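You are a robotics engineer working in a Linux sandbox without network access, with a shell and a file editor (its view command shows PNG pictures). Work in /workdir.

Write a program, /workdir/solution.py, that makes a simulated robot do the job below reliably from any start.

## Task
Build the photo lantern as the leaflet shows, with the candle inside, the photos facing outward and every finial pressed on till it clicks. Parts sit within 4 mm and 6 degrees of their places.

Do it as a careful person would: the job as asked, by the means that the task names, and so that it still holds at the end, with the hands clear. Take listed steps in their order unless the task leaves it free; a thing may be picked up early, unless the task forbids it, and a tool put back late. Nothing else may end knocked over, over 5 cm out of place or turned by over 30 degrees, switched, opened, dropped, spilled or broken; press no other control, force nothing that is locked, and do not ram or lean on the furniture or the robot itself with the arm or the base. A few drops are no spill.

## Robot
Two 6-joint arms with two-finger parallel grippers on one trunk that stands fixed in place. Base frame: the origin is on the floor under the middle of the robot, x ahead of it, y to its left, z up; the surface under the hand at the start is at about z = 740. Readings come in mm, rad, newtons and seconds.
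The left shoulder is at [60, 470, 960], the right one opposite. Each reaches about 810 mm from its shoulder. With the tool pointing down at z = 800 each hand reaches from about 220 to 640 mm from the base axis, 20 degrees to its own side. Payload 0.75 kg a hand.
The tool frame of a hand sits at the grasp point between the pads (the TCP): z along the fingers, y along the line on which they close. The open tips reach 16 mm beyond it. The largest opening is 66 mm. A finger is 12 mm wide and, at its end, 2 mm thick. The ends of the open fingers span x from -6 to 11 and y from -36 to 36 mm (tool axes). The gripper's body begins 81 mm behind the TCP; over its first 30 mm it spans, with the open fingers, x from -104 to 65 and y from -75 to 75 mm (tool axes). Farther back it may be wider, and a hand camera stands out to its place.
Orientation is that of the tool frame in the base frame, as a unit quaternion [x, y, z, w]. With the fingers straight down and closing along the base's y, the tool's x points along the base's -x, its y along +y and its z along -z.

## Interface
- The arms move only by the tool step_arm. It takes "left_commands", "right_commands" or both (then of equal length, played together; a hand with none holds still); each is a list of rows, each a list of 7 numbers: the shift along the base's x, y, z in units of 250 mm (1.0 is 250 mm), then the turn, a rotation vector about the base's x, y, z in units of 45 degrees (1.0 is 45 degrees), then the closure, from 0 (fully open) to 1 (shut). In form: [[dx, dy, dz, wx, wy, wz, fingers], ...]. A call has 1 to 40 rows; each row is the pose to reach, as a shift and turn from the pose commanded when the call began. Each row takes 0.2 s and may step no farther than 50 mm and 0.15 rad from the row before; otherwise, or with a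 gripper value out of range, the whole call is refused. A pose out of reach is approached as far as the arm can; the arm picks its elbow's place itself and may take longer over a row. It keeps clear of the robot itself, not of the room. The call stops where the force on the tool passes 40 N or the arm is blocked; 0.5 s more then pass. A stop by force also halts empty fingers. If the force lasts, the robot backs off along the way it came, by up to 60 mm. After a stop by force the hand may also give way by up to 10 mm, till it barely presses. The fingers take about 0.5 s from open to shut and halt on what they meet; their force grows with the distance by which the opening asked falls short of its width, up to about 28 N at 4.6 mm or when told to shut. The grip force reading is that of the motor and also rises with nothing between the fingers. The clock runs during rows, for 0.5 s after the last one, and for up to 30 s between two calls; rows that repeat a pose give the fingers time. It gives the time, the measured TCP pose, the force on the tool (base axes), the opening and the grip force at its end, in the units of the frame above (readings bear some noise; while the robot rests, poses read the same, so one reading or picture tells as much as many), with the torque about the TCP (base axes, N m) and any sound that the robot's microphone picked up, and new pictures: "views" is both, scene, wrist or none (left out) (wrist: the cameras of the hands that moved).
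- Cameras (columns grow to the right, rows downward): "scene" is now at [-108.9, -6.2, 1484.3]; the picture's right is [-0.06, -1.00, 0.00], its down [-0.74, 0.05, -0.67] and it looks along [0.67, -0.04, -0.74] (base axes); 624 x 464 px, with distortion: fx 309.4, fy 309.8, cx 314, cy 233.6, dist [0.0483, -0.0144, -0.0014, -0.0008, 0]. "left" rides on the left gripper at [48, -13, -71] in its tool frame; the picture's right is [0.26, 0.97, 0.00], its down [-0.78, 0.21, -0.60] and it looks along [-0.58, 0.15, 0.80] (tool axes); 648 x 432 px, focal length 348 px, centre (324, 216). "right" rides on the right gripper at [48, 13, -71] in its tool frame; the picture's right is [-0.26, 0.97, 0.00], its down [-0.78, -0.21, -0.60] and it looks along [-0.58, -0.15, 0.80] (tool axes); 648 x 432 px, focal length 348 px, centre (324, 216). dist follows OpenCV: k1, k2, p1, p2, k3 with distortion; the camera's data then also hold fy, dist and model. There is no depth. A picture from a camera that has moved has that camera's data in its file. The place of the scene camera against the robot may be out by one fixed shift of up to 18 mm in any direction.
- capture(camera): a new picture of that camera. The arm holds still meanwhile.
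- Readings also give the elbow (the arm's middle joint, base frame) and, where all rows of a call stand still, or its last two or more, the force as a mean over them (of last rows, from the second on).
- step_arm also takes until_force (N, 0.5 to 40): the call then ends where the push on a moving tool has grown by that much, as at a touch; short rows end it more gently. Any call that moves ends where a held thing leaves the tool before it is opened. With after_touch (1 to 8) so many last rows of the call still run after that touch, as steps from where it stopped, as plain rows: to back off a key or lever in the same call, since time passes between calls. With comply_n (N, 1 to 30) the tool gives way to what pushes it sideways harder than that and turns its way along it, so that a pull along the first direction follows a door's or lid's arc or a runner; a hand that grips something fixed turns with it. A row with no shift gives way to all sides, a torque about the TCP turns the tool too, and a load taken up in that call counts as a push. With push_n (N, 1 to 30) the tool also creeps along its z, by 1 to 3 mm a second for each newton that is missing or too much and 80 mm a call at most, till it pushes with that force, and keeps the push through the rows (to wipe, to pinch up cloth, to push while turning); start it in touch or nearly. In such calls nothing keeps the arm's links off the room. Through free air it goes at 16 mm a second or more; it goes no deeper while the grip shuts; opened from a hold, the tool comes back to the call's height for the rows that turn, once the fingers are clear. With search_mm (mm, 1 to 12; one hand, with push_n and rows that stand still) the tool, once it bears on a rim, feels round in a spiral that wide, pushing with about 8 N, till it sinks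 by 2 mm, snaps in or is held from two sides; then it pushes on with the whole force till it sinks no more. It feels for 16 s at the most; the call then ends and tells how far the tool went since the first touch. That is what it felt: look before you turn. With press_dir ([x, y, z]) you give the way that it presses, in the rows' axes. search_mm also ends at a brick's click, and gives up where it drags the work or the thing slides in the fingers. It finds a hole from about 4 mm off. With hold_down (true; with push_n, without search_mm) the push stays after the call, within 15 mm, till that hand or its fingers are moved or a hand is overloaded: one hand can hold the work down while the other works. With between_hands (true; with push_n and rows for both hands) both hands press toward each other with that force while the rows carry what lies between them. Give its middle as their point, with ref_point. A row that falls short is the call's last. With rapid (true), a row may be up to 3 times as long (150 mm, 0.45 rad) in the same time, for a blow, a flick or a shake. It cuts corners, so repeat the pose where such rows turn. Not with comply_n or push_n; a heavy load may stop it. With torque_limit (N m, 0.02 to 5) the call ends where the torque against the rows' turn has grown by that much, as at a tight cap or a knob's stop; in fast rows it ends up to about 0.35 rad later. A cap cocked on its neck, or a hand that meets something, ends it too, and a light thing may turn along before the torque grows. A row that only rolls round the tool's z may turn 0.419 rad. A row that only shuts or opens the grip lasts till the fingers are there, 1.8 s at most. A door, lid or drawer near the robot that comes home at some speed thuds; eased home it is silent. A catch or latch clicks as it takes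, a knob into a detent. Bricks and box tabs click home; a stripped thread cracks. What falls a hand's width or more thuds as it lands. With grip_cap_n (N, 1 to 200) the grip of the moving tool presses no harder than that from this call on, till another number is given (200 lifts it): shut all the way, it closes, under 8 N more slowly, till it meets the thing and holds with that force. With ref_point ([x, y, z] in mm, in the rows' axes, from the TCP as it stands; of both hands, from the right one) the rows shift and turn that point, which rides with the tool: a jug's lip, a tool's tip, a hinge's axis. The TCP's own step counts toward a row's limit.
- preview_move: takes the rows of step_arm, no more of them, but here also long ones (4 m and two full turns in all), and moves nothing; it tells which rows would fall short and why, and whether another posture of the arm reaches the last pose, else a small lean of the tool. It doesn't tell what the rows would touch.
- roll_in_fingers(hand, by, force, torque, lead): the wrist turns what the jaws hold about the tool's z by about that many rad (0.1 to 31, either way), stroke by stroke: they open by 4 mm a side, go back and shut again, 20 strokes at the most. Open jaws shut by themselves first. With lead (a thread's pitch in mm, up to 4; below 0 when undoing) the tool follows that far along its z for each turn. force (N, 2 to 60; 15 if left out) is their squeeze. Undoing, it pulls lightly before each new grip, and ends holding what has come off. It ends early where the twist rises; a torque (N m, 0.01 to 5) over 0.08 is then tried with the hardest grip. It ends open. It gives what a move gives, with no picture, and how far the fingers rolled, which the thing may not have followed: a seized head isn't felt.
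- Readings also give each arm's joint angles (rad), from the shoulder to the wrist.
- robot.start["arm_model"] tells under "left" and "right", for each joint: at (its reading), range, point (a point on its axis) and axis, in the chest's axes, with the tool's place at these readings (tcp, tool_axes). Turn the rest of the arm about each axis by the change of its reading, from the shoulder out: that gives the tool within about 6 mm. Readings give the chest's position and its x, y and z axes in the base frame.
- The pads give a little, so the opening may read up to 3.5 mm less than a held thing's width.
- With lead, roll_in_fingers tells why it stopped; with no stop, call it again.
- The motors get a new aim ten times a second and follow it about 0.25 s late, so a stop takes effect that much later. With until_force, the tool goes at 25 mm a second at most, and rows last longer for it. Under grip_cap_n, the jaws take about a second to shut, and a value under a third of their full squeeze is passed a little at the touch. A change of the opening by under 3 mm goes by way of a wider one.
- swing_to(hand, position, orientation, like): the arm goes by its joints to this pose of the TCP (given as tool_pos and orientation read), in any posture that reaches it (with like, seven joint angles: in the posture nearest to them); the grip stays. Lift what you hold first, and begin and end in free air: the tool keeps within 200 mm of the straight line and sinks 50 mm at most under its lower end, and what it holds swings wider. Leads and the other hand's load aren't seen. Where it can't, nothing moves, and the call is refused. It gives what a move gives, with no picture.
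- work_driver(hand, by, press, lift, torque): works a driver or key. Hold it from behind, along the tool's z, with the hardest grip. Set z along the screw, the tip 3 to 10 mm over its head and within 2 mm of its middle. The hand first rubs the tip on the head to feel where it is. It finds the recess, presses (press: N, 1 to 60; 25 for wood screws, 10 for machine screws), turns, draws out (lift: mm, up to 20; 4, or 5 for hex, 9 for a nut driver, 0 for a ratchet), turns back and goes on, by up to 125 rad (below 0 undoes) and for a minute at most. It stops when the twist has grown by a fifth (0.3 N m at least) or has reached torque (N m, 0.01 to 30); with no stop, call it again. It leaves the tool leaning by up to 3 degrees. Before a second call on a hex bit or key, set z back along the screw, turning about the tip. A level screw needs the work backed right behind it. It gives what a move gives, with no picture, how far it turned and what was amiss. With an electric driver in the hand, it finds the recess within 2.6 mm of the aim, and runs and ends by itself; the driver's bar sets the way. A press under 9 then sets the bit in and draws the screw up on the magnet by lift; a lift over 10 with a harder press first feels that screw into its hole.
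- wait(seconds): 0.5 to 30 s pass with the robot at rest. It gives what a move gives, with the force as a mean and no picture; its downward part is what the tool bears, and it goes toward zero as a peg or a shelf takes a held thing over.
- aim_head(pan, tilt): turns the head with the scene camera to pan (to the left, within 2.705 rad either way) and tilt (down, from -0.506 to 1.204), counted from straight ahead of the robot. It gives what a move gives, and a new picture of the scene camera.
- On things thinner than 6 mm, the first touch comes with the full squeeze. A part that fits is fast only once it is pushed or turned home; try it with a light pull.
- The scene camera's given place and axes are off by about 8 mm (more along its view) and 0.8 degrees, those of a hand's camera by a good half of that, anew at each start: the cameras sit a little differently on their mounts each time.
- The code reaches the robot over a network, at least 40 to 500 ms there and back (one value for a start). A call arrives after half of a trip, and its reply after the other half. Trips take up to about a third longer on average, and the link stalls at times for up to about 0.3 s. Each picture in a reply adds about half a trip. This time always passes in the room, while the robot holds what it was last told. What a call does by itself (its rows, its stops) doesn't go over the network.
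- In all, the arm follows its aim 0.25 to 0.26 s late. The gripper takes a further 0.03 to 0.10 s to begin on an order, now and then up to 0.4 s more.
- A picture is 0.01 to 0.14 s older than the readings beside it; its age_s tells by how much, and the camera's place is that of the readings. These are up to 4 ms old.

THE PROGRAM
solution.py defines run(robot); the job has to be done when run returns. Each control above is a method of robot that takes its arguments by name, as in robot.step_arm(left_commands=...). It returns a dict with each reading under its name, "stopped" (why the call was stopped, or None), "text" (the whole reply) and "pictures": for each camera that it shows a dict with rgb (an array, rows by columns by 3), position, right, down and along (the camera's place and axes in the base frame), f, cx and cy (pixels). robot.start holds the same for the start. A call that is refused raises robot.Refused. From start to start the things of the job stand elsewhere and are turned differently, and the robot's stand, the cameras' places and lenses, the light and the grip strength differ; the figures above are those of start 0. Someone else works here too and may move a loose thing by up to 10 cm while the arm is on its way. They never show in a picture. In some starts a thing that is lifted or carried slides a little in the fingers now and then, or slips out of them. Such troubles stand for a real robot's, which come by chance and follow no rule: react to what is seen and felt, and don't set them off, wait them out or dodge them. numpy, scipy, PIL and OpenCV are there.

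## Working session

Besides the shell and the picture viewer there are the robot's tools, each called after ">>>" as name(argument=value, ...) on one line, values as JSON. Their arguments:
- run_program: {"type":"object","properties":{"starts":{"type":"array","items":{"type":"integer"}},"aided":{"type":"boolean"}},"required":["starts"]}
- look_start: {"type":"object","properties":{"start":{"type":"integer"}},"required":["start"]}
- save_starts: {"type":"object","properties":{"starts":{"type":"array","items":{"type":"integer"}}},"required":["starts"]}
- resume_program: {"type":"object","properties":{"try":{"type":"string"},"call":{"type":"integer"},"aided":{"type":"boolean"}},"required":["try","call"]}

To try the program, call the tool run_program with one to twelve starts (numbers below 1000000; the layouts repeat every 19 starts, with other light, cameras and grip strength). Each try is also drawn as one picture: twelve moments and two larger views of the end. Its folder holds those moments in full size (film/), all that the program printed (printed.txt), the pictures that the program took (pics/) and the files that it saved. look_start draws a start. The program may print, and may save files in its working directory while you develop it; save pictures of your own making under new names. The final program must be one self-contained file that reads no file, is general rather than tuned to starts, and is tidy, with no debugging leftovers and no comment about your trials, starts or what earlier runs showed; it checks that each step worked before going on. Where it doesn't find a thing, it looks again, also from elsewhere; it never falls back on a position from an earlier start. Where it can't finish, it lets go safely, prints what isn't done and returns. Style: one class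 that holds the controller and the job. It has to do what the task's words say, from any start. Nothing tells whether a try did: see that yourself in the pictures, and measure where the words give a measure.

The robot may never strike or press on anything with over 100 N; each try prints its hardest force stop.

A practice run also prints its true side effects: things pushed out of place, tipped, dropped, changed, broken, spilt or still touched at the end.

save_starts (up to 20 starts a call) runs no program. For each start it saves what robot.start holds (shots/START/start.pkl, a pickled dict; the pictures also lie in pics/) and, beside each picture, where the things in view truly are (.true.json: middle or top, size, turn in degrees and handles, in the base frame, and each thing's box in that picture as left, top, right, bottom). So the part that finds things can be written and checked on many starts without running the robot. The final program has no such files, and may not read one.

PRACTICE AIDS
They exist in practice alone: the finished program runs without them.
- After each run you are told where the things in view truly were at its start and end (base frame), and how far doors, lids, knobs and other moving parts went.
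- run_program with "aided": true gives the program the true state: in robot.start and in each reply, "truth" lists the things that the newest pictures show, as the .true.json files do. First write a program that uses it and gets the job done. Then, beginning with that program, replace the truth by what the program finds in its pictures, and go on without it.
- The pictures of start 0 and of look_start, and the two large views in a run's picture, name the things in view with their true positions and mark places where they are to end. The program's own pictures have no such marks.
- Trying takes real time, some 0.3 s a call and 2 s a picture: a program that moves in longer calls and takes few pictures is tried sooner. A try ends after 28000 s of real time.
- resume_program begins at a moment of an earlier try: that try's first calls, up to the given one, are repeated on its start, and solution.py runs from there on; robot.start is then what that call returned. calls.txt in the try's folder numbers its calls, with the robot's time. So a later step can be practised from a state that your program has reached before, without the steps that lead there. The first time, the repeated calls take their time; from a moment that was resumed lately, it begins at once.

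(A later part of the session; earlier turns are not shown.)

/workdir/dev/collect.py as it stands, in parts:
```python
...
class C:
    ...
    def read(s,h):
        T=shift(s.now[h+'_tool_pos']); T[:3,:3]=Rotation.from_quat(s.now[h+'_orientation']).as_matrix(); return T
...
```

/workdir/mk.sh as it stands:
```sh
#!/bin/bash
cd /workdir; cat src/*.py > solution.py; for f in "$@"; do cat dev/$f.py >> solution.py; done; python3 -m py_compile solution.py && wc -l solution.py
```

```bash
cd /workdir && cat src/10_geometry.py src/20_parts.py src/90_main.py
```

```text
"""Builds the photo lantern: pillars, candle, top, photo slides and finials, in the leaflet's order.

Lengths are in mm and angles in rad. A pose is a 4 x 4 matrix in the robot's base frame.
"""
from itertools import product
from types import SimpleNamespace

import cv2
import numpy as np
from scipy.optimize import least_squares
from scipy.spatial.transform import Rotation

DEG = np.pi / 180
SIXTH = np.pi / 3
UP = np.array([0.0, 0.0, 1.0])


# ---------------------------------------------------------------- poses

def shift(x, y=None, z=0.0):
    pose = np.eye(4)
    pose[:3, 3] = x if y is None else (x, y, z)
    return pose


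def turn(vector):
    pose = np.eye(4)
    pose[:3, :3] = cv2.Rodrigues(np.asarray(vector, float))[0]
    return pose


def turn_y(angle):
    c, s = np.cos(angle), np.sin(angle)
    return np.array([[c, 0, s, 0], [0, 1, 0, 0], [-s, 0, c, 0], [0, 0, 0, 1.0]])


def turn_z(angle):
    c, s = np.cos(angle), np.sin(angle)
    return np.array([[c, -s, 0, 0], [s, c, 0, 0], [0, 0, 1, 0], [0, 0, 0, 1.0]])


def inverse(pose):
    back = np.eye(4)
    back[:3, :3] = pose[:3, :3].T
    back[:3, 3] = -pose[:3, :3].T @ pose[:3, 3]
    return back


def carry(pose, points):
    return np.asarray(points, float) @ pose[:3, :3].T + pose[:3, 3]


def place(pose):
    return pose[:3, 3].copy()


def yaw(pose):
    return np.arctan2(pose[1, 0], pose[0, 0])


def lean(pose):
    return np.arccos(np.clip(pose[2, 2], -1, 1))


def nudged(pose, step):
    """The pose shifted by step[:3] and turned about its own origin by step[3:], in base axes."""
    moved = turn(step[3:]) @ pose
    moved[:3, 3] = pose[:3, 3] + step[:3]
    return moved


def gap(start, goal):
    """The step that nudges start into goal."""
    spin = Rotation.from_matrix(goal[:3, :3] @ start[:3, :3].T).as_rotvec()
    return np.r_[goal[:3, 3] - start[:3, 3], spin]


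def raised(pose, height):
    return shift(0, 0, height) @ pose


def levelled(pose, height=None):
    return shift(*pose[:2, 3], pose[2, 3] if height is None else height) @ turn_z(yaw(pose))


def wrap(angle, period=2 * np.pi):
    return (angle + period / 2) % period - period / 2


def level(angle):
    return np.array([np.cos(angle), np.sin(angle), 0.0])


def apart(a, b):
    """The horizontal distance between two points."""
    return np.hypot(a[0] - b[0], a[1] - b[1])


def pointing(point, heading, tilt, roll=0.0):
    """A tool pose whose fingers point down and, by tilt, toward heading; its camera trails."""
    return shift(point) @ turn_z(heading) @ turn_y(np.pi - tilt) @ turn_z(roll)


# ---------------------------------------------------------------- the arms

SIDE = {"left": 1, "right": -1}
UPPER_ARM, FOREARM, WRIST = np.hypot(60, 300), 300.0, 200.0
ELBOW_SET = np.arctan2(60, 300)
JOINT_LOW = np.array([-2.0, -1.5, 0.45, -2.9, 0.22, -2.9])
JOINT_HIGH = np.array([2.0, 1.22, 2.85, 2.9, 2.15, 2.9])
JOINT_STIFFNESS = np.array([75e3, 265e3, 227e3, 78e3, 37e3, 10.4e3])  # N mm / rad
OPENING = 66.0


def shoulder(hand):
    return np.array([60.0, 470.0 * SIDE[hand], 960.0])


def bearing(hand, point):
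    return np.arctan2(point[1] - shoulder(hand)[1], point[0] - shoulder(hand)[0])


def forward(hand, q):
    """The tool's pose for six joint angles."""
    return (shift(shoulder(hand)) @ turn_z(q[0]) @ turn_y(q[1]) @ shift(60, 0, 300) @ turn_y(q[2])
            @ shift(0, 0, FOREARM) @ turn_z(q[3]) @ turn_y(q[4]) @ turn_z(q[5]) @ shift(0, 0, WRIST))


def backward(hand, pose):
    """The joint angles, elbow up, that come nearest to a tool pose."""
    wrist = pose[:3, 3] - WRIST * pose[:3, 2] - shoulder(hand)
    bend = np.arccos(np.clip((wrist @ wrist - UPPER_ARM ** 2 - FOREARM ** 2) / (2 * UPPER_ARM * FOREARM), -1, 1))
    rise = (np.arctan2(np.hypot(wrist[0], wrist[1]), wrist[2])
            - np.arctan2(FOREARM * np.sin(bend), UPPER_ARM + FOREARM * np.cos(bend)))
    waist = np.arctan2(wrist[1], wrist[0])
    m = (turn_z(waist) @ turn_y(rise + bend))[:3, :3].T @ pose[:3, :3]
    return np.array([waist, rise - ELBOW_SET, bend + ELBOW_SET, np.arctan2(m[1, 2], m[0, 2]),
                     np.arccos(np.clip(m[2, 2], -1, 1)), np.arctan2(m[2, 1], -m[2, 0])])


def sag(q):
    """By how much each joint's order must lead it: to bear the arm's weight, and to overcome its friction."""
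    upper, fore = UPPER_ARM * np.sin(q[1] + ELBOW_SET) / FOREARM, np.sin(q[1] + q[2])
    ahead, aside, _ = (turn_y(q[1] + q[2]) @ turn_z(q[3]) @ turn_y(q[4]))[:3, 2]
    weight = [0, -15.5 * upper - 12.2 * fore - 3.7 * ahead, -9.2 * fore, 7.3 * aside, -10 * ahead, 0]
    friction = [5.0, max(4.0, 10.7 + 9.2 * (upper + fore - 1.5)), 6.2, 0.6, 0.4, 5.6]
    return np.array(weight) / 1000, np.array(friction) / 1000


def slopes(hand, q, point):
    """How a point of the tool moves with each joint."""
    here = carry(forward(hand, q), point)
    return np.stack([carry(forward(hand, q + 1e-4 * axis), point) - here for axis in np.eye(6)], 1) / 1e-4


def strain(hand, q, point, force):
    """By how much each joint's order must lead it for a point of the tool to push with a force."""
    return force @ slopes(hand, q, point) / JOINT_STIFFNESS


def camera_mount(hand):
    """The pose that a hand's camera is meant to have in the tool frame."""
    s = SIDE[hand]
    axes = np.array([[0.2559 * s, 0.9667, 0], [-0.7756, 0.2053 * s, -0.5969], [-0.577, 0.1528 * s, 0.8023]]).T
    mount = shift(48.05, -12.75 * s, -70.8)
    mount[:3, :3] = Rotation.from_matrix(axes).as_matrix()
    return mount


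# ---------------------------------------------------------------- the parts, each with its origin under its middle

TABLE = 740.0
BASE_HEIGHT, TOP_HEIGHT, KNOB_HEIGHT, RACK_HEIGHT = 23.5, 6.0, 20.0, 25.0
HOLE_DEPTH, RECESS_DEPTH, SLOT_DEPTH, RACK_FLOOR = 17.5, 5.0, 6.7, 6.0
PLATE_RADIUS, HOLE_CIRCLE, SLOT_LENGTH = 100.0, 82.0, 65.6
SLOT_CIRCLE = HOLE_CIRCLE * np.cos(SIXTH / 2)
PILLAR_SHOULDER, PILLAR_LENGTH, PILLAR_PITCH = 118.5, 133.0, 44.0
SLIDE_WIDTH, SLIDE_THICKNESS, SLIDE_BODY, SLIDE_LENGTH = 63.8, 2.9, 113.7, 127.0
TAB_WIDTH, TAB_THICKNESS = 43.4, 7.5
CANDLE_RADIUS, CANDLE_BODY, CANDLE_LENGTH = 20.5, 48.0, 68.0
FINIAL_RADIUS, FINIAL_LENGTH = 9.0, 25.0


def lathe(profile, sides=32):
    """The corners of a convex solid of revolution, from (radius, height) pairs."""
    return np.array([r * level(2 * np.pi * k / sides) + z * UP for r, z in profile for k in range(sides)])


def block(length, width, low, high):
    return np.array(list(product((-length / 2, length / 2), (-width / 2, width / 2), (low, high))))


def plate_rims(height, hole_radius, slot_width, recess_radius=0.0):
    """Points on the edges of a plate's upper face, each with the direction in which the face ends."""
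    rims = []
    for k in range(6):
        corner, out, along = level(k * SIXTH), level((k + 0.5) * SIXTH), level((k + 2) * SIXTH)
        rims += [(out * PLATE_RADIUS * np.cos(SIXTH / 2) + along * s, out) for s in np.linspace(-46, 46, 28)]
        rims += [(corner * HOLE_CIRCLE + level(a) * hole_radius, -level(a)) for a in np.arange(12) * SIXTH / 2]
        for side in (1, -1):
            rims += [(out * (SLOT_CIRCLE + side * slot_width / 2) + along * s, -side * out)
                     for s in np.linspace(-29, 29, 12)]
            rims += [(out * (SLOT_CIRCLE + s) + along * side * SLOT_LENGTH / 2, -side * along) for s in (-0.6, 0.6)]
    if recess_radius:
        rims += [(level(a) * recess_radius, -level(a)) for a in np.arange(30) * SIXTH / 5]
    rims = np.array(rims)
    rims[:, 0, 2] = height
    return rims


def shape(colour, *solids, rims=None, symmetry=1):
    height = max(corners[:, 2].max() for corners in solids)
    return SimpleNamespace(colour=colour, solids=solids, height=height, rims=rims, symmetry=symmetry)


def brim(plate):
    """A plate as it shows from afar: wood within an outer rim."""
    return shape("wood", *plate.solids, rims=plate.rims[(plate.rims[:, 0] * plate.rims[:, 1]).sum(1) > 86.5])


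def sunk(model, depth):
    """What shows of a part that stands so deep in a hole."""
    return shape(model.colour, *(np.maximum(corners, (-np.inf, -np.inf, depth)) for corners in model.solids))


def is_fallen(pose):
    return lean(pose) > 60 * DEG


def on_its_side(middle, heading):
    """The pose of a finial that lies on the table with its tip toward heading."""
    return shift(*middle[:2], TABLE + FINIAL_RADIUS) @ turn_z(heading) @ turn_y(np.pi / 2) @ shift(0, 0, -FINIAL_LENGTH / 2)


BASE = shape("pale", lathe([(PLATE_RADIUS, 0), (PLATE_RADIUS, BASE_HEIGHT)], 6),
             rims=plate_rims(BASE_HEIGHT, 6.05, 5.85, 21.35), symmetry=6)
TOP = shape("pale", lathe([(PLATE_RADIUS, 0), (PLATE_RADIUS, TOP_HEIGHT)], 6),
            lathe([(22, TOP_HEIGHT), (22, TOP_HEIGHT + KNOB_HEIGHT)], 6),
            rims=plate_rims(TOP_HEIGHT, 4.25, 4.25), symmetry=6)
PILLAR = shape("brown", lathe([(4.95, 0), (5.9, 1), (5.9, PILLAR_SHOULDER)]),
               lathe([(3.55, PILLAR_SHOULDER), (3.55, PILLAR_LENGTH - 4), (1.25, PILLAR_LENGTH)], 16), symmetry=24)
CANDLE = shape("white", lathe([(CANDLE_RADIUS, 0), (CANDLE_RADIUS, CANDLE_BODY)], 48), symmetry=24)
FINIAL = shape("gold", lathe([(FINIAL_RADIUS, 0), (FINIAL_RADIUS, 10), (8.55, 15.5), (7, 18.5), (4.5, 21.5), (1.3, FINIAL_LENGTH)], 24),
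               symmetry=24)
SLIDES = {colour: shape(colour, block(SLIDE_WIDTH, SLIDE_THICKNESS, 0, SLIDE_BODY),
                        block(TAB_WIDTH, TAB_THICKNESS, SLIDE_BODY, SLIDE_LENGTH))
          for colour in ("blue", "orange", "green")}
ANY_SLIDE = shape("card", *SLIDES["blue"].solids)
PILLAR_RACK = shape("rack", block(260, 55, 0, RACK_HEIGHT))
SLIDE_RACK = shape("rack", block(270, 124, 0, RACK_HEIGHT))
PILLAR_PLACES = [shift((k - 2.5) * PILLAR_PITCH, 0, RACK_FLOOR) for k in range(6)]
SLIDE_PLACES = [shift(x, y, RACK_FLOOR) for y in (-38, 38) for x in (-90, 0, 90)]
LEAFLET = shape("white", *(np.array([(168 * t, y, 260 * t) for t in (k / 8, (k + 1) / 8) for y in (-215, 215)])
                           for k in range(8)))
PILLAR_SEATS = [shift(level(k * SIXTH) * HOLE_CIRCLE + (BASE_HEIGHT - HOLE_DEPTH) * UP) for k in range(6)]
CANDLE_SEAT = shift(0, 0, BASE_HEIGHT - RECESS_DEPTH)
TOP_SEAT = shift(0, 0, BASE_HEIGHT - HOLE_DEPTH + PILLAR_SHOULDER)
FINIAL_SEATS = [TOP_SEAT @ shift(level(k * SIXTH) * HOLE_CIRCLE + TOP_HEIGHT * UP) for k in range(6)]
SLIDE_SEATS = [TOP_SEAT @ turn_z((k + 2) * SIXTH) @ shift(0, -SLOT_CIRCLE, TOP_HEIGHT - SLIDE_BODY) for k in range(6)]
LANTERN = lathe([(PLATE_RADIUS + 10, 0), (PLATE_RADIUS + 10, 165)])
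SLIDE_ORDER = ("blue", "orange", "green") * 2


# ---------------------------------------------------------------- the hand, in its tool frame

FINGER_SECTIONS = ((16.3, (-1.6, 8.0), (0.0, 2.5)), (-40.0, (-21.8, 18.7), (5.5, 29.0)))
PAD_MIDDLE = 2.5


def finger(opening, side, depths=(16.3, -55.0), steps=2):
    """Points on one finger, in sections across it."""
    (z0, *tip), (z1, *root) = FINGER_SECTIONS
    points = []
    for z in depths:
        xs, ys = np.array(tip) + (np.array(root) - tip) * (max(z, -60) - z0) / (z1 - z0)
        points += [(x, side * (y + opening / 2), z) for x in np.linspace(*xs, steps) for y in np.linspace(*ys, steps)]
    return np.array(points)


def filled(xs, ys, zs, step=7.0):
    """Points on the faces of a box."""
    points = np.array(list(product(*(np.linspace(a, b, int((b - a) / step) + 2) for a, b in (xs, ys, zs)))))
    return points[((points == points.min(0)) | (points == points.max(0))).any(1)]


def hand_points(hand, opening):
    """Points on the fingers, the camera and the body of a hand; all but the fingers with room to spare."""
    camera_y = -15 * SIDE[hand]
    return np.concatenate([finger(opening, side, np.r_[16.3:-30:-4, -36:-80:-8], 4) for side in (1, -1)]
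                          + [filled((40, 70), (camera_y - 15, camera_y + 15), (-95, -64)),
                             filled((-24, 24), (-79, 79), (-111, -77), 9),
                             filled((-108, -50), (-26, 26), (-135, -96), 9),
                             lathe([(50, z) for z in np.arange(-120, -260, -12)], 30)])


def run(robot):
    LanternBuilder(robot).build()
```

```bash
cd /workdir && cat src/30_vision.py
```

```text
# ---------------------------------------------------------------- seeing

MAT_TINT = np.array([-0.39, 0.0, -0.20])
RED, BLUE, LIGHT, WARM = (1, 0, 0), (0, 1, 0), (0, 0, 1), (1, 0.3, 0)
COLOURS = {  # ramps (measure, its value for "not at all", its value for "fully"), all of which must hold
    "mat": [(RED, -0.15, -0.28), (BLUE, -0.45, -0.33), (BLUE, 0.1, -0.03)],
    "wood": [(RED, 0.0, 0.07), (RED, 0.3, 0.21), (BLUE, -0.1, -0.19), (BLUE, -0.62, -0.5), (LIGHT, 0.1, 0.45)],
    "pale": [(LIGHT, 0.0, 0.6)],
    "rack": [(RED, 0.12, 0.2), (RED, 0.45, 0.35), (BLUE, -0.66, -0.54), (LIGHT, -0.6, -0.3), (LIGHT, 0.65, 0.4)],
    "brown": [(RED, 0.02, 0.24), (BLUE, -0.8, -0.62), (LIGHT, 0.6, -0.5)],
    "white": [(RED, -0.16, -0.05), (RED, 0.13, 0.06), (BLUE, -0.33, -0.22), (BLUE, 0.1, 0.03), (LIGHT, 0.0, 0.5)],
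    "gold": [(RED, -0.1, 0.08), (WARM, 0.2, 0.08), (BLUE, -0.42, -0.75)],
    "blue": [(RED, -0.1, -0.3), (BLUE, 0.05, 0.35)],
    "orange": [(RED, 0.25, 0.42), (BLUE, -0.42, -0.65)],
    "green": [(RED, -0.25, -0.42), (BLUE, -0.28, -0.5)],
}


def given_pose(picture):
    pose = shift(picture["position"])
    axes = np.stack([picture["right"], picture["down"], picture["along"]], 1)
    pose[:3, :3] = Rotation.from_matrix(axes).as_matrix()
    return pose


def make_view(picture, pose=None):
    """A picture made ready for measuring: free of distortion and with its colours told against the mat's."""
    rgb = np.asarray(picture["rgb"], np.float32)
    f, centre = picture["f"], np.array([picture["cx"], picture["cy"]], float) - 0.5
    if picture.get("dist") is not None:
        given = np.array([[f, 0, centre[0]], [0, picture.get("fy", f), centre[1]], [0, 0, 1]])
        square = np.array([[f, 0, centre[0]], [0, f, centre[1]], [0, 0, 1]])
        rgb = cv2.undistort(rgb, given, np.asarray(picture["dist"], float), None, square)
    pose = given_pose(picture) if pose is None else pose
    logs = np.log(cv2.GaussianBlur(rgb, (0, 0), 0.6) + 2)
    mat = (2 * logs[..., 1] - logs[..., 0] - logs[..., 2] > 0.35) & (logs[..., 1] > logs[..., 0] + 0.15) & (rgb[..., 1] > 30)
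    logs -= np.median(logs[mat], 0) if mat.sum() > 3000 else np.log(95) + MAT_TINT
    logs += MAT_TINT.astype(np.float32)
    return SimpleNamespace(rgb=rgb, linear=255 * (rgb / 255) ** 2.2, f=f, centre=centre, pose=pose, maps={},
                           hidden=np.zeros(rgb.shape[:2], np.uint8),
                           red=logs[..., 0] - logs[..., 1], blue=logs[..., 2] - logs[..., 1], light=logs[..., 1])


def likeness(view, colour):
    """How much each pixel looks like a colour, from 0 to 1."""
    if colour == "card":
        return np.maximum.reduce([likeness(view, name) for name in SLIDES])
    if colour not in view.maps:
        result = np.ones(view.light.shape, np.float32)
        for (to_red, to_blue, to_light), none, full in COLOURS[colour]:
            value = to_red * view.red + to_blue * view.blue + to_light * view.light
            result = np.minimum(result, np.clip((value - none) / (full - none), 0, 1))
        view.maps[colour] = result.astype(np.float32)
    return view.maps[colour]


def project(view, points):
    local = carry(inverse(view.pose), points)
    return local[..., :2] / np.maximum(local[..., 2:], 1.0) * view.f + view.centre


def on_plane(view, pixels, height):
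    """The points at a height that show in these pixels."""
    pixels = np.asarray(pixels, float)
    rays = np.concatenate([(pixels - view.centre) / view.f, np.ones_like(pixels[..., :1])], -1) @ view.pose[:3, :3].T
    return place(view.pose) + rays * ((height - view.pose[2, 3]) / np.minimum(rays[..., 2:], -1e-3))


def sample(image, pixels, outside=np.nan):
    flat = np.asarray(pixels, np.float32).reshape(-1, 2)
    padded = np.resize(flat, (-(-len(flat) // 1024), 1024, 2))
    values = cv2.remap(image, padded, None, cv2.INTER_LINEAR, borderValue=(outside,) * 4)
    return values.reshape((-1,) + image.shape[2:])[:len(flat)].reshape(np.shape(pixels)[:-1] + image.shape[2:])


def cover(view, solids, margin=2):
    """The pixels that the hand's own fingers or these convex solids hide."""
    mask = view.hidden.copy()
    for corners in solids:
        corners = corners[carry(inverse(view.pose), corners)[:, 2] > 5]
        if len(corners) > 2:
            hull = cv2.convexHull(np.round(np.clip(project(view, corners), -5e3, 5e3)).astype(np.int32))
            cv2.fillConvexPoly(mask, hull, 1)
    return cv2.dilate(mask, np.ones((2 * margin + 1,) * 2, np.uint8))


def solids_of(model, pose):
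    return [carry(pose, corners) for corners in model.solids]


def outline(view, model, pose):
    """Points of a part (in its own frame) that lie on edges in the picture, and the outward normals there."""
    if model.rims is not None:
        points, out = model.rims[:, 0], model.rims[:, 1]
        here = project(view, carry(pose, points))
        along = project(view, carry(pose, points + 0.1 * np.cross(out, UP))) - here
        normals = along[:, ::-1] * [1, -1] / (np.linalg.norm(along, axis=1, keepdims=True) + 1e-9)
        return points, normals * np.sign(((project(view, carry(pose, points + 0.1 * out)) - here) * normals).sum(1))[:, None]
    pixels = [project(view, corners).astype(np.float32) for corners in solids_of(model, pose)]
    hulls = [cv2.convexHull(p, returnPoints=False)[:, 0] for p in pixels]
    points, normals = [], []
    for k, (corners, hull) in enumerate(zip(model.solids, hulls)):
        start, end = pixels[k][hull], pixels[k][np.roll(hull, -1)]
        lengths = np.linalg.norm(end - start, axis=1) + 1e-9
        ends = np.cumsum(lengths)
        count = int(np.clip(ends[-1] / 3, 16, 220))
        stations = (np.arange(count) + 0.5) / count * ends[-1]
        edge = np.searchsorted(ends, stations)
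        share = 1 - (ends[edge] - stations) / lengths[edge]
        depth = np.maximum(carry(inverse(view.pose) @ pose, corners)[:, 2], 1.0)
        near, far = hull[edge], np.roll(hull, -1)[edge]
        at = start[edge] + share[:, None] * (end - start)[edge]
        share = share * depth[near] / (share * depth[near] + (1 - share) * depth[far])
        normal = ((end - start) / lengths[:, None])[edge][:, ::-1] * [1, -1]
        normal *= np.sign(((at - pixels[k].mean(0)) * normal).sum(1))[:, None]
        free = np.ones(count, bool)
        for other in set(range(len(hulls))) - {k}:
            free &= [cv2.pointPolygonTest(pixels[other][hulls[other]], tuple(map(float, p)), True) < -1.5 for p in at]
        points.append((corners[near] + share[:, None] * (corners[far] - corners[near]))[free])
        normals.append(normal[free])
    return np.concatenate(points), np.concatenate(normals)


def find_edges(view, model, pixels, normals, reach):
    """How far along each normal the part ends, and whether it does so there. Only a far edge is told by colour."""
    offsets = np.arange(-reach - 2.5, reach + 2.6, 0.5)
    spots = pixels[:, None] + normals[:, None] * offsets[:, None]
    like = sample(view.light * 1.6 if model.rims is not None else likeness(view, model.colour), spots)
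    slope, linear = (np.linalg.norm(rgb[:, 2:] - rgb[:, :-2], axis=2) for rgb in (sample(view.rgb, spots), sample(view.linear, spots)))
    slope, linear = (np.nan_to_num(s + np.roll(s, 1, 1) / 2 + np.roll(s, -1, 1) / 2) / 2 for s in (slope, linear))
    n = len(offsets) - 10
    drop = np.clip(sum(like[:, k:k + n] - like[:, 10 - k:10 - k + n] for k in (1, 2, 3)) / 3, 0, 1)
    drop = np.nan_to_num(drop + (0 if model.rims is not None else 0.1 if reach > 3 else 0.5))
    score = drop * np.sqrt(slope[:, 4:-4]) * np.exp(-0.5 * (offsets[5:-5] / (reach + 1)) ** 2)
    rows, best = np.arange(len(pixels)), score.argmax(1)
    peak = best + 4 + np.stack([linear[rows, best + 4 + k] for k in range(-3, 4)], 1).argmax(1) - 3
    a, b, c = linear[rows, peak - 1], linear[rows, peak], linear[rows, peak + 1]
    found = offsets[peak + 1] + 0.5 * np.clip(0.5 * (a - c) / np.minimum(a - 2 * b + c, -1e-6), -1, 1)
    return found, (drop[rows, best] > 0.2) & (slope[rows, peak] > 3)


def spread(shifts, turns, axes=None, lever=(0, 0, 0)):
    """A pose's covariance from its doubt along and about three axes that meet a lever's length before its origin."""
    frame = np.kron(np.eye(2), np.eye(3) if axes is None else axes[:3, :3])
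    frame[:3, 3:] = np.cross(frame[3:, 3:].T, lever).T
    return frame @ np.diag(np.r_[np.broadcast_to(shifts, 3), np.broadcast_to(turns, 3) * DEG] ** 2) @ frame.T


def fit(view, model, guess, doubt, hidden=None, start=None, reaches=(8, 5, 3, 2, 1.5, 1.5)):
    """Moves a part's edges onto those in the picture, weighed against a guess and its covariance."""
    pose, prior = (guess if start is None else start), np.linalg.inv(doubt)
    hidden = cover(view, []) if hidden is None else hidden
    result = SimpleNamespace(pose=pose, doubt=doubt, share=0.0, count=0, seen=0)
    for reach in reaches:
        points, normals = outline(view, model, pose)
        pixels = project(view, carry(pose, points))
        shown = (sample(hidden, pixels, 1) == 0) & (sample(hidden, pixels + 3 * normals, 1) == 0)
        if shown.sum() < 8:
            return result
        points, normals, pixels = points[shown], normals[shown], pixels[shown]
        offsets, good = find_edges(view, model, pixels, normals, reach)
        targets = pixels + normals * offsets[:, None]
        scale = max(0.45, reach / 4)
        for _ in range(4):
            world = carry(pose, points)
            local = carry(inverse(view.pose), world)
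            misses = ((targets - project(view, world)) * normals).sum(1)
            slopes = np.c_[normals, -(normals * local[:, :2]).sum(1) / local[:, 2]] * (view.f / local[:, 2:]) @ view.pose[:3, :3].T
            jacobian = np.c_[slopes, np.cross(world - place(pose), slopes)]
            weights = good / (1 + (misses / scale) ** 2) ** 2 / scale ** 2 * min(1.0, 80 / len(points))
            information = jacobian.T @ (jacobian * weights[:, None]) + prior
            pose = nudged(pose, np.linalg.solve(information, jacobian.T @ (weights * misses) + prior @ gap(pose, guess)))
        agree = good & (np.abs(misses) < 1.0)
        result = SimpleNamespace(pose=pose, doubt=np.linalg.inv(information), share=agree.mean(), count=int(agree.sum()),
                                 seen=len(points), pixels=targets, agree=agree, misses=misses, points=points)
    return result


def fit_all(views, model, guess, doubt, start=None):
    """Fits a part in one view after another, each time building on what the ones before have shown."""
    shares = []
    for view in views:
        found = fit(view, model, guess, doubt, None, start)
        guess, doubt = found.pose, found.doubt + doubt / 40
        shares.append(found.share)
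    found.share = min(shares)
    return found


def poses_around(pose, span, step, turns=(0.0,), lifts=(0.0,)):
    """Poses on a level grid round a pose, each also turned about the upright and lifted."""
    line = np.arange(-np.floor(span / step), np.floor(span / step) + 1) * step
    spots = np.array([(x, y, z) for x in line for y in line for z in lifts if np.hypot(x, y) <= span + 1e-6])
    return poses_at(place(pose) + spots, [turn_z(angle) @ pose for angle in turns])


def poses_at(spots, attitudes):
    poses = np.tile(np.array(attitudes), (len(spots), 1, 1))
    poses[:, :3, 3] = np.repeat(spots, len(attitudes), axis=0)
    return poses


def match(view, group, poses, hidden=None, depth=2.5):
    """Scores poses of a group of (model, pose in the group) by the colours just in and outside their outlines."""
    hidden = cover(view, []) if hidden is None else hidden
    usual, scores = poses[len(poses) // 2], np.zeros(len(poses))
    for model, local in group:
        points, normals = outline(view, model, usual @ local)
        keep = slice(None, None, max(1, len(points) * len(group) // (100 if len(poses) > 3000 else 250)))
        world, normals = carry(usual @ local, points[keep]), normals[keep]
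        across = normals @ view.pose[:3, :2].T * carry(inverse(view.pose), world)[:, 2:] * depth / view.f
        like = cv2.GaussianBlur(likeness(view, model.colour), (0, 0), depth / 2)
        like[hidden > 0] = np.nan
        inner, outer = (sample(like, project(view, carry(inverse(usual), world + side * across)
                                             @ poses[:, :3, :3].transpose(0, 2, 1) + poses[:, None, :3, 3]))
                        for side in (-1, 1))
        scores += np.nan_to_num(inner - outer).mean(1) / len(group)
    return scores


def contrast(view, model, pose, below):
    """How sharply the picture changes all along the part of an outline that lies below a height on the model."""
    points, normals = outline(view, model, pose)
    pixels, normals = project(view, carry(pose, points[points[:, 2] < below])), normals[points[:, 2] < below]
    steps = np.linalg.norm(sample(view.rgb, pixels + 1.2 * normals) - sample(view.rgb, pixels - 1.2 * normals), axis=1)
    return np.log(np.nan_to_num(steps) + 2).mean()


def best_match(view, group, poses, hidden=None, depth=2.5):
    scores = match(view, group, poses, hidden, depth)
    return poses[scores.argmax()], scores.max()


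def alone(model):
    return [(model, np.eye(4))]


def mat_outline(view):
    """The corners of the mat on the table."""
    mask = cv2.morphologyEx((likeness(view, "mat") > 0.5).astype(np.uint8), cv2.MORPH_OPEN, np.ones((3, 3)))
    _, labels, stats, _ = cv2.connectedComponentsWithStats(mask)
    rows, columns = np.nonzero(labels == 1 + stats[1:, cv2.CC_STAT_AREA].argmax())
    return on_plane(view, cv2.convexHull(np.c_[columns, rows].astype(np.int32))[:, 0], TABLE)


def footprint(points):
    return cv2.convexHull(points[:, :2].astype(np.float32))[:, 0]


def inside(corners, point):
    """How far a point lies inside a level polygon; below 0 outside."""
    return cv2.pointPolygonTest(corners[:, :2].astype(np.float32), (float(point[0]), float(point[1])), True)


def candidates(view, mat, group, turns, count, spacing, hidden=None):
    """The best poses, with their scores, of a group that stands somewhere on the mat."""
    model, local = group[0]
    spots = np.array([(x, y, TABLE) for x in np.arange(mat[:, 0].min(), 850, 7.0) for y in np.arange(-750, 750, 7.0)])
    like = cv2.dilate(likeness(view, model.colour), np.ones((7 if len(group) == 1 else 25,) * 2))
    middle = local[2, 3] + model.solids[0][:, 2].mean()
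    spots = spots[sample(like, project(view, spots + middle * UP), 0) > 0.5]
    spots = [spot for spot in spots if inside(mat, spot) > 0]
    if not spots:
        return []
    poses = poses_at(spots, [turn_z(angle) for angle in turns])
    scores, found = match(view, group, poses, hidden, 1.2), []
    while len(found) < count + 1 and scores.max() > 0:
        top = poses[scores.argmax()]
        spins = np.linspace(-4, 4, 9) * DEG if len(turns) > 1 else (0.0,)
        found.append(best_match(view, group, poses_around(top, 8, 2, spins), hidden, 1.2))
        scores[np.linalg.norm(poses[:, :3, 3] - place(top), axis=1) < spacing] = 0
    return sorted(found, key=lambda entry: -entry[1])[:count]


def find_plate(view, model, guess, doubt, hidden=None):
    """Fits a plate whose place is known to within a covariance: from the guess, or from where its looks match best."""
    sigma = np.sqrt(np.diag(doubt))
    found = fit(view, model, guess, doubt, hidden, None, (6, 4, 2, 1.5, 1.5))
    turns = np.linspace(-1, 1, 7) * min(3 * sigma[5], 27 * DEG)
    for lift in (None, 0.0, 15.0, -15.0, 30.0, -30.0)[:1 if sigma[0] <= 3 else 2 if sigma[2] <= 5 else 6]:
        if found.share > 0.8 and found.count > 12 * sigma[0]:
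            break
        if lift is None:
            poses = poses_around(guess, min(4 * sigma[0], 14), 2, np.arange(-9, 10, 1.5) * DEG)
            start, reaches = best_match(view, alone(model), poses, hidden, 4)[0], (6, 4, 2, 1.5, 1.5)
        else:
            start = best_match(view, alone(brim(model)), poses_around(guess, 3 * sigma[0], 6, turns, [lift]), hidden, 7)[0]
            poses = poses_around(start, 6, 2, np.arange(-6, 7, 1.5) * DEG)
            start, reaches = best_match(view, alone(brim(model)), poses, hidden, 4)[0], (16, 12, 8, 5, 3, 2, 1.5, 1.5)
        found = max(found, fit(view, model, guess, doubt, hidden, start, reaches), key=lambda found: found.share * found.count)
    return found


def find_fallen(view, middle, span, hidden):
    """Fits a finial that lies on its side within a span of a spot."""
    starts = [best_match(view, alone(FINIAL), poses_around(on_its_side(middle, heading), span + 6, 3), hidden, 3)
              for heading in np.arange(0, 360, 20) * DEG]
    starts.sort(key=lambda entry: -entry[1])
    return max((fit(view, FINIAL, start, spread([3, 3, 1], [1, 1, 10]), hidden) for start, _ in starts[:6]), key=lambda found: found.share)


def is_sure(found):
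    """Whether enough of a plate's edges agree with a fit to fix its place."""
    return found.share > 0.65 and found.count >= (12 if found.share > 0.85 else 20) and np.linalg.eigvalsh(found.doubt[:2, :2]).max() < 2.0


def is_thick(view, pose):
    """How little mat shows where the near side of a plate as thick as the base would be."""
    side = carry(pose, lathe([(PLATE_RADIUS, 7)], 6))
    side = np.concatenate([side * t + np.roll(side, 1, 0) * (1 - t) for t in (0.25, 0.5, 0.75)])
    near = np.argsort(np.linalg.norm(side - place(view.pose), axis=1))[:6]
    return 1 - np.nanmean(sample(likeness(view, "mat"), project(view, side[near])))


# ---------------------------------------------------------------- how the arms truly stand

# An arm's errors: six joint offsets, a shift of its foot, and a shift and a turn of its camera.
ERROR_SPREAD = np.r_[np.array([1.2, 0.5, 0.5, 3.0, 3.0, 3.0]) * DEG, 6, 6, 6, 4, 4, 4, np.full(3, 0.45 * DEG)]
MOUNTS = {hand: camera_mount(hand) for hand in SIDE}


def true_tool(hand, joints, errors):
    return shift(errors[6:9]) @ forward(hand, joints + errors[:6])


def true_mount(hand, errors):
    return nudged(MOUNTS[hand], errors[9:])


def calibrate(sightings, errors):
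    """The errors of both arms that explain sightings of level plates; those of one spot show the same pose."""
    spots = list(dict.fromkeys(s.spot for s in sightings))
    firsts = [next(s for s in sightings if s.spot == spot) for spot in spots]
    seen = [true_tool(s.hand, s.joints, errors[s.hand]) @ true_mount(s.hand, errors[s.hand]) @ s.plate for s in firsts]
    whiten = [np.linalg.cholesky(np.linalg.inv(s.doubt + spread([0.15, 0.15, 0.2], 0.07))).T for s in sightings]

    def unpack(x):
        return dict(zip(SIDE, x[:30].reshape(2, 15) * ERROR_SPREAD))

    def misfit(x):
        trial, rows = unpack(x), [x[:30]]
        mounts = {hand: true_mount(hand, trial[hand]) for hand in SIDE}
        for s, weight in zip(sightings, whiten):
            at = x[30 + 3 * spots.index(s.spot):][:3]
            plate = true_tool(s.hand, s.joints, trial[s.hand]) @ mounts[s.hand] @ s.plate
            rows.append(weight @ np.r_[place(plate) - (at[0], at[1], s.height), -plate[1, 2], plate[0, 2],
                                       wrap(yaw(plate) - at[2] * DEG, SIXTH)])
        return np.concatenate(rows)

    start = np.concatenate([errors[hand] / ERROR_SPREAD for hand in SIDE] + [(*p[:2, 3], yaw(p) / DEG) for p in seen])
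    solved = least_squares(misfit, start, loss="soft_l1", f_scale=2.0, max_nfev=25)
    return unpack(solved.x), solved.fun[30:].reshape(-1, 6)


def tool_of(arm, joints=None):
    """Where an arm's tool truly is."""
    return true_tool(arm.name, arm.joints if joints is None else joints, arm.errors)


def joints_for(arm, pose):
    return backward(arm.name, shift(-arm.errors[6:9]) @ pose) - arm.errors[:6]


def reachable(arm, joints):
    """Whether the joints are within their ranges and the wrist is off the robot's body."""
    wrist = carry(forward(arm.name, joints), (0, 0, -WRIST))
    return (joints > JOINT_LOW).all() and (joints < JOINT_HIGH).all() and (wrist[0] > 215 or wrist[2] > 1040)


def straight(arm, start, goal, pace=25.0):
    """The joint angles along a straight line between two poses, pulled in where it leaves the reach."""
    step = gap(start, goal)
    count = int(np.ceil(max(np.linalg.norm(step[:3]) / pace, np.linalg.norm(step[3:]) / pace * 330, 1e-3)))
    path = []
    for share in np.arange(count + 1) / count:
        pose = nudged(start, step * share)
        while (joints := joints_for(arm, pose))[2] < 0.38:
            pose = shift(-2 * level(joints[0])) @ pose
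        joints[4] = np.clip(joints[4], 0.1, JOINT_HIGH[4])
        path.append(joints)
    return path


def paced(arm, path):
    """A path cut into rows that are short enough, ending slowly so that the joints stop where they should."""
    rows = [path[0]]
    for start, end in zip(path, path[1:]):
        step = gap(forward(arm.name, start), forward(arm.name, end))
        count = int(np.ceil(max(np.linalg.norm(step[:3]) / 26, np.linalg.norm(step[3:]) / 0.08, np.abs(end - start).max() / 0.08)))
        rows += [start + (end - start) * k / count for k in range(1, count + 1)]
    last, before = rows[-1], rows[max(len(rows) - 2, 0)]
    return rows[1:-1] + [last + (before - last) * share for share in (0.4, 0.2, 0.08, 0.02, 0.0)]


# ---------------------------------------------------------------- keeping clear

CELL, GROUND_CORNER, GROUND_SIZE = 2.0, np.array([100.0, -900.0]), (900, 450)


def height_map(solids, margin):
    """The height of the highest solid within a margin of each spot on the table."""
    heights = np.full(GROUND_SIZE, TABLE, np.float32)
    for corners in sorted(solids, key=lambda corners: corners[:, 2].max()):
        cells = np.round((corners[:, :2] - GROUND_CORNER) / CELL).astype(np.int32)
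        cv2.fillConvexPoly(heights, cv2.convexHull(cells), float(corners[:, 2].max()))
    return cv2.dilate(heights, cv2.getStructuringElement(cv2.MORPH_ELLIPSE, (2 * int(margin / CELL) + 1,) * 2))


def headroom(heights, points):
    """How far the lowest of some points is above a height map."""
    x, y = np.clip(np.round((points[:, :2] - GROUND_CORNER) / CELL).astype(int), 0, np.array(GROUND_SIZE[::-1]) - 1).T
    return (points[:, 2] - heights[y, x]).min()


def bulk(model):
    """Points on a cylinder round a part."""
    corners = np.concatenate(model.solids)
    radius = np.hypot(corners[:, 0], corners[:, 1]).max()
    return lathe([(radius * 0.4, 0), (radius * 0.7, 0), (radius, 0), (radius, corners[:, 2].max())], 24)
```

```bash
cd /workdir && ./mk.sh && python3 - <<'EOF'
import ast,re,collections
s=open('solution.py').read(); t=ast.parse(s)
L=s.split('\n'); print({n:sum(len(l)>n for l in L) for n in (100,120,125,130,135,140)})
words=collections.Counter(re.findall(r'[A-Za-z_]\w*',s))
print('once:',[w for n in ast.walk(t) for w in ([n.name] if isinstance(n,(ast.FunctionDef,)) else [n.id] if isinstance(n,ast.Name) and isinstance(n.ctx,ast.Store) else []) if words[w]==1])
kw={k.arg for n in ast.walk(t) if isinstance(n,ast.Call) and getattr(n.func,'id','')=='SimpleNamespace' for k in n.keywords}
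loads={n.attr for n in ast.walk(t) if isinstance(n,ast.Attribute) and isinstance(n.ctx,ast.Load)}
stores={n.attr for n in ast.walk(t) if isinstance(n,ast.Attribute) and isinstance(n.ctx,ast.Store)}
print('fields never read:',(kw|stores)-loads)
for f in ast.walk(t):
    if isinstance(f,ast.FunctionDef):
        st={n.id for n in ast.walk(f) if isinstance(n,ast.Name) and isinstance(n.ctx,ast.Store)}|{a.arg for a in f.args.args}
        ld={n.id for n in ast.walk(f) if isinstance(n,ast.Name) and isinstance(n.ctx,ast.Load)}
        if st-ld-{'_','self'}: print(f.name,'unused',st-ld-{'_','self'})
print('no doc:',[f.name for f in ast.walk(t) if isinstance(f,ast.FunctionDef) and not ast.get_docstring(f) and f.end_lineno-f.lineno>4])
EOF
grep -n "reply\b" src/*.py | grep self.reply; grep -n "\.seen\b\|\.misses\|\.pixels\|\.reply\|calibrate" dev/*.py | cut -c1-200; python3 -c "import black" ; python3 -c "import autopep8"; python3 -c "import pyflakes"
```

```text
1989 solution.py
{100: 306, 120: 71, 125: 40, 130: 24, 135: 13, 140: 4}
once: ['run', '__init__']
fields never read: {None, 'seen', 'misses', 'pixels'}
no doc: ['misfit', '__init__', 'spot_small_parts', 'build', 'effort']
src/40_control.py:121:            self.reply = self.robot.step_arm(**{arm.name + "_commands": rows})
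src/40_control.py:122:            self.note(self.reply)
src/40_control.py:124:            trouble = self.reply["stopped"] or next((key for key in self.reply if "out of reach" in key), None)
dev/trace.py:22:        for u, ok in zip(r.pixels, r.agree): cv2.circle(_D.im, (int(round(u[0])), int(round(u[1]))), 0 if ok else 1, (0, 255, 0) if ok else (0, 0, 255), -1)
dev/trace.py:26:_cal = calibrate
dev/trace.py:27:def calibrate(s, e):
dev/trace.py:66:_miss = lambda s, r, arm, goal, *a: (_g(gap(tool_of(arm), goal)), 'F', np.array(s.reply[arm.name + '_contact_force']))
dev/trace.py:77:    if force is not None and force[2] < -2: _log('press', -force[2], _g(gap(tool_of(arm), tool_of(arm, path[-1]))), 'F', np.array(self.reply[arm.name + '_contact_force']))
dev/trace.py:114:    _log('end real %.0f s, clock %s' % (time.time() - _D.t0, b.reply['clock']), show=True)Traceback (most recent call last):
  File "<string>", line 1, in <module>
    import black
ModuleNotFoundError: No module named 'black'
Traceback (most recent call last):
  File "<string>", line 1, in <module>
    import autopep8
ModuleNotFoundError: No module named 'autopep8'
Traceback (most recent call last):
  File "<string>", line 1, in <module>
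    import pyflakes
ModuleNotFoundError: No module named 'pyflakes'
```

```bash
cd /workdir && awk 'length>130 {print FILENAME": "FNR": "$0}' src/*.py
```

```text
src/20_parts.py: 76: FINIAL = shape("gold", lathe([(FINIAL_RADIUS, 0), (FINIAL_RADIUS, 10), (8.55, 15.5), (7, 18.5), (4.5, 21.5), (1.3, FINIAL_LENGTH)], 24),
src/30_vision.py: 131:     slope, linear = (np.linalg.norm(rgb[:, 2:] - rgb[:, :-2], axis=2) for rgb in (sample(view.rgb, spots), sample(view.linear, spots)))
src/30_vision.py: 170:             slopes = np.c_[normals, -(normals * local[:, :2]).sum(1) / local[:, 2]] * (view.f / local[:, 2:]) @ view.pose[:3, :3].T
src/30_vision.py: 301:     return max((fit(view, FINIAL, start, spread([3, 3, 1], [1, 1, 10]), hidden) for start, _ in starts[:6]), key=lambda found: found.share)
src/30_vision.py: 306:     return found.share > 0.65 and found.count >= (12 if found.share > 0.85 else 20) and np.linalg.eigvalsh(found.doubt[:2, :2]).max() < 2.0
src/30_vision.py: 391:         count = int(np.ceil(max(np.linalg.norm(step[:3]) / 26, np.linalg.norm(step[3:]) / 0.08, np.abs(end - start).max() / 0.08)))
src/40_control.py: 26: SLIDE_GRIP = new_grip(8, 22, SLIDE_LENGTH - 6, 3, (18, 14, 22, 26, 30, 34, 38, 41, 44, 47, 50, 53), np.pi, drop=0.1, short=12, rock=2.0)
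src/40_control.py: 217:         rows = [(7, 1, -1)] * 4 + [(6, 0.6, 1), (4.8, 0.33, 1), (3.6, 0.16, 1), (2.4, 0.06, 1), (1.3, 0, 1), (0.5, 0, 1)] + [(0, 0, 1)] * 2
src/40_control.py: 218:         aims = [np.r_[joints[:3] + weight - down * height - (swing * back, 0, 0) + way * friction * (sign if swing else 1, sign, sign),
src/40_control.py: 303:                     + 20 * max(0, 0.62 - q[2]) + 40 * max(0, q[1] - 1.17) + care * max(0, 1.2 - q[2]) + 0.8 * (headroom(wide, world) < 0.5))
src/40_control.py: 345:                 more, end = (0.0, None) if cost == np.inf or goal is None else self.easiest(at_goal, part, raised(goal, grip.short), grasp)
src/50_looking.py: 51:                   if other.pose is not None and other is not part and other is not part.holder and (plate or other.holder is not part)]
src/50_looking.py: 85:                 hidden = cover(view, [corners for other, seat in group[3:] for corners in solids_of(other, guess @ seat)], 4) | hidden
src/50_looking.py: 86:             leans = (2.0, 0.3, 1.0) if part in self.slides else (0.6, 0.6, 0.01) if part in self.pillars else (0.1, 0.1, 2.0 if rack else 0.01)
src/50_looking.py: 133:         poses = [pose for pose, score in found if score > least and all(apart(place(pose), place(rack.pose)) > 45 for rack in racks)
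src/50_looking.py: 144:             self.note_found(self.candle, candidates(view, self.mat, alone(CANDLE), (0.0,), 1, 40, cover(view, self.solids(loose), 0)), 0.25)
src/50_looking.py: 171:             self.note_found(self.top, [best_match(view, alone(brim(TOP)), poses_around(pose, 30, 3), None, 1.2) for pose, _ in plates[1:]], 0.25)
src/60_job.py: 183:             if more == 8 or not plan or part not in (*self.pillars, *self.finials) or apart(place(part.seat), place(part.goal)) > 4:
src/60_job.py: 269:         spots = sorted((np.array([x, y, TABLE]) for x in np.arange(340, 540, 8.0) for y in np.arange(-100, 220, 8.0)), key=spot_cost)
src/60_job.py: 300:                 attitude = pointing(place(CANDLE_SEAT), bearing(arm.name, way[-1]) + swing * DEG, tilt * DEG) @ shift(-3, 0, -17.5)
src/60_job.py: 407:         poses = self.viewpoints(self.left, self.base, (350, 380, 410), (25, 18, 32), (15, 0, 30, -15), (0,), 30, place(goal), [hand + 130 * UP])
src/60_job.py: 428:         poses = [goal @ slot @ turn_y(swivel * DEG) @ shift(0, 0, lift) @ inverse(slot) for swivel in range(-6, 7) for lift in range(10)]
src/60_job.py: 458:                         for along, down in ((1.5, 3.5), (3, 3.5), (4, 3.5), (4.5, 4), (4.5, 5), (4.5, 7), (4.5, 9), (4, 11), (3.5, 13), (3.5, 13))]
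src/60_job.py: 472:         doubt = spread([1.5, 0.5, 1.5], [slide.grip.rock / 2, 1.5, 0.5], slide.pose, (slide.pose[2, 3] - self.top.pose[2, 3]) * UP)
```

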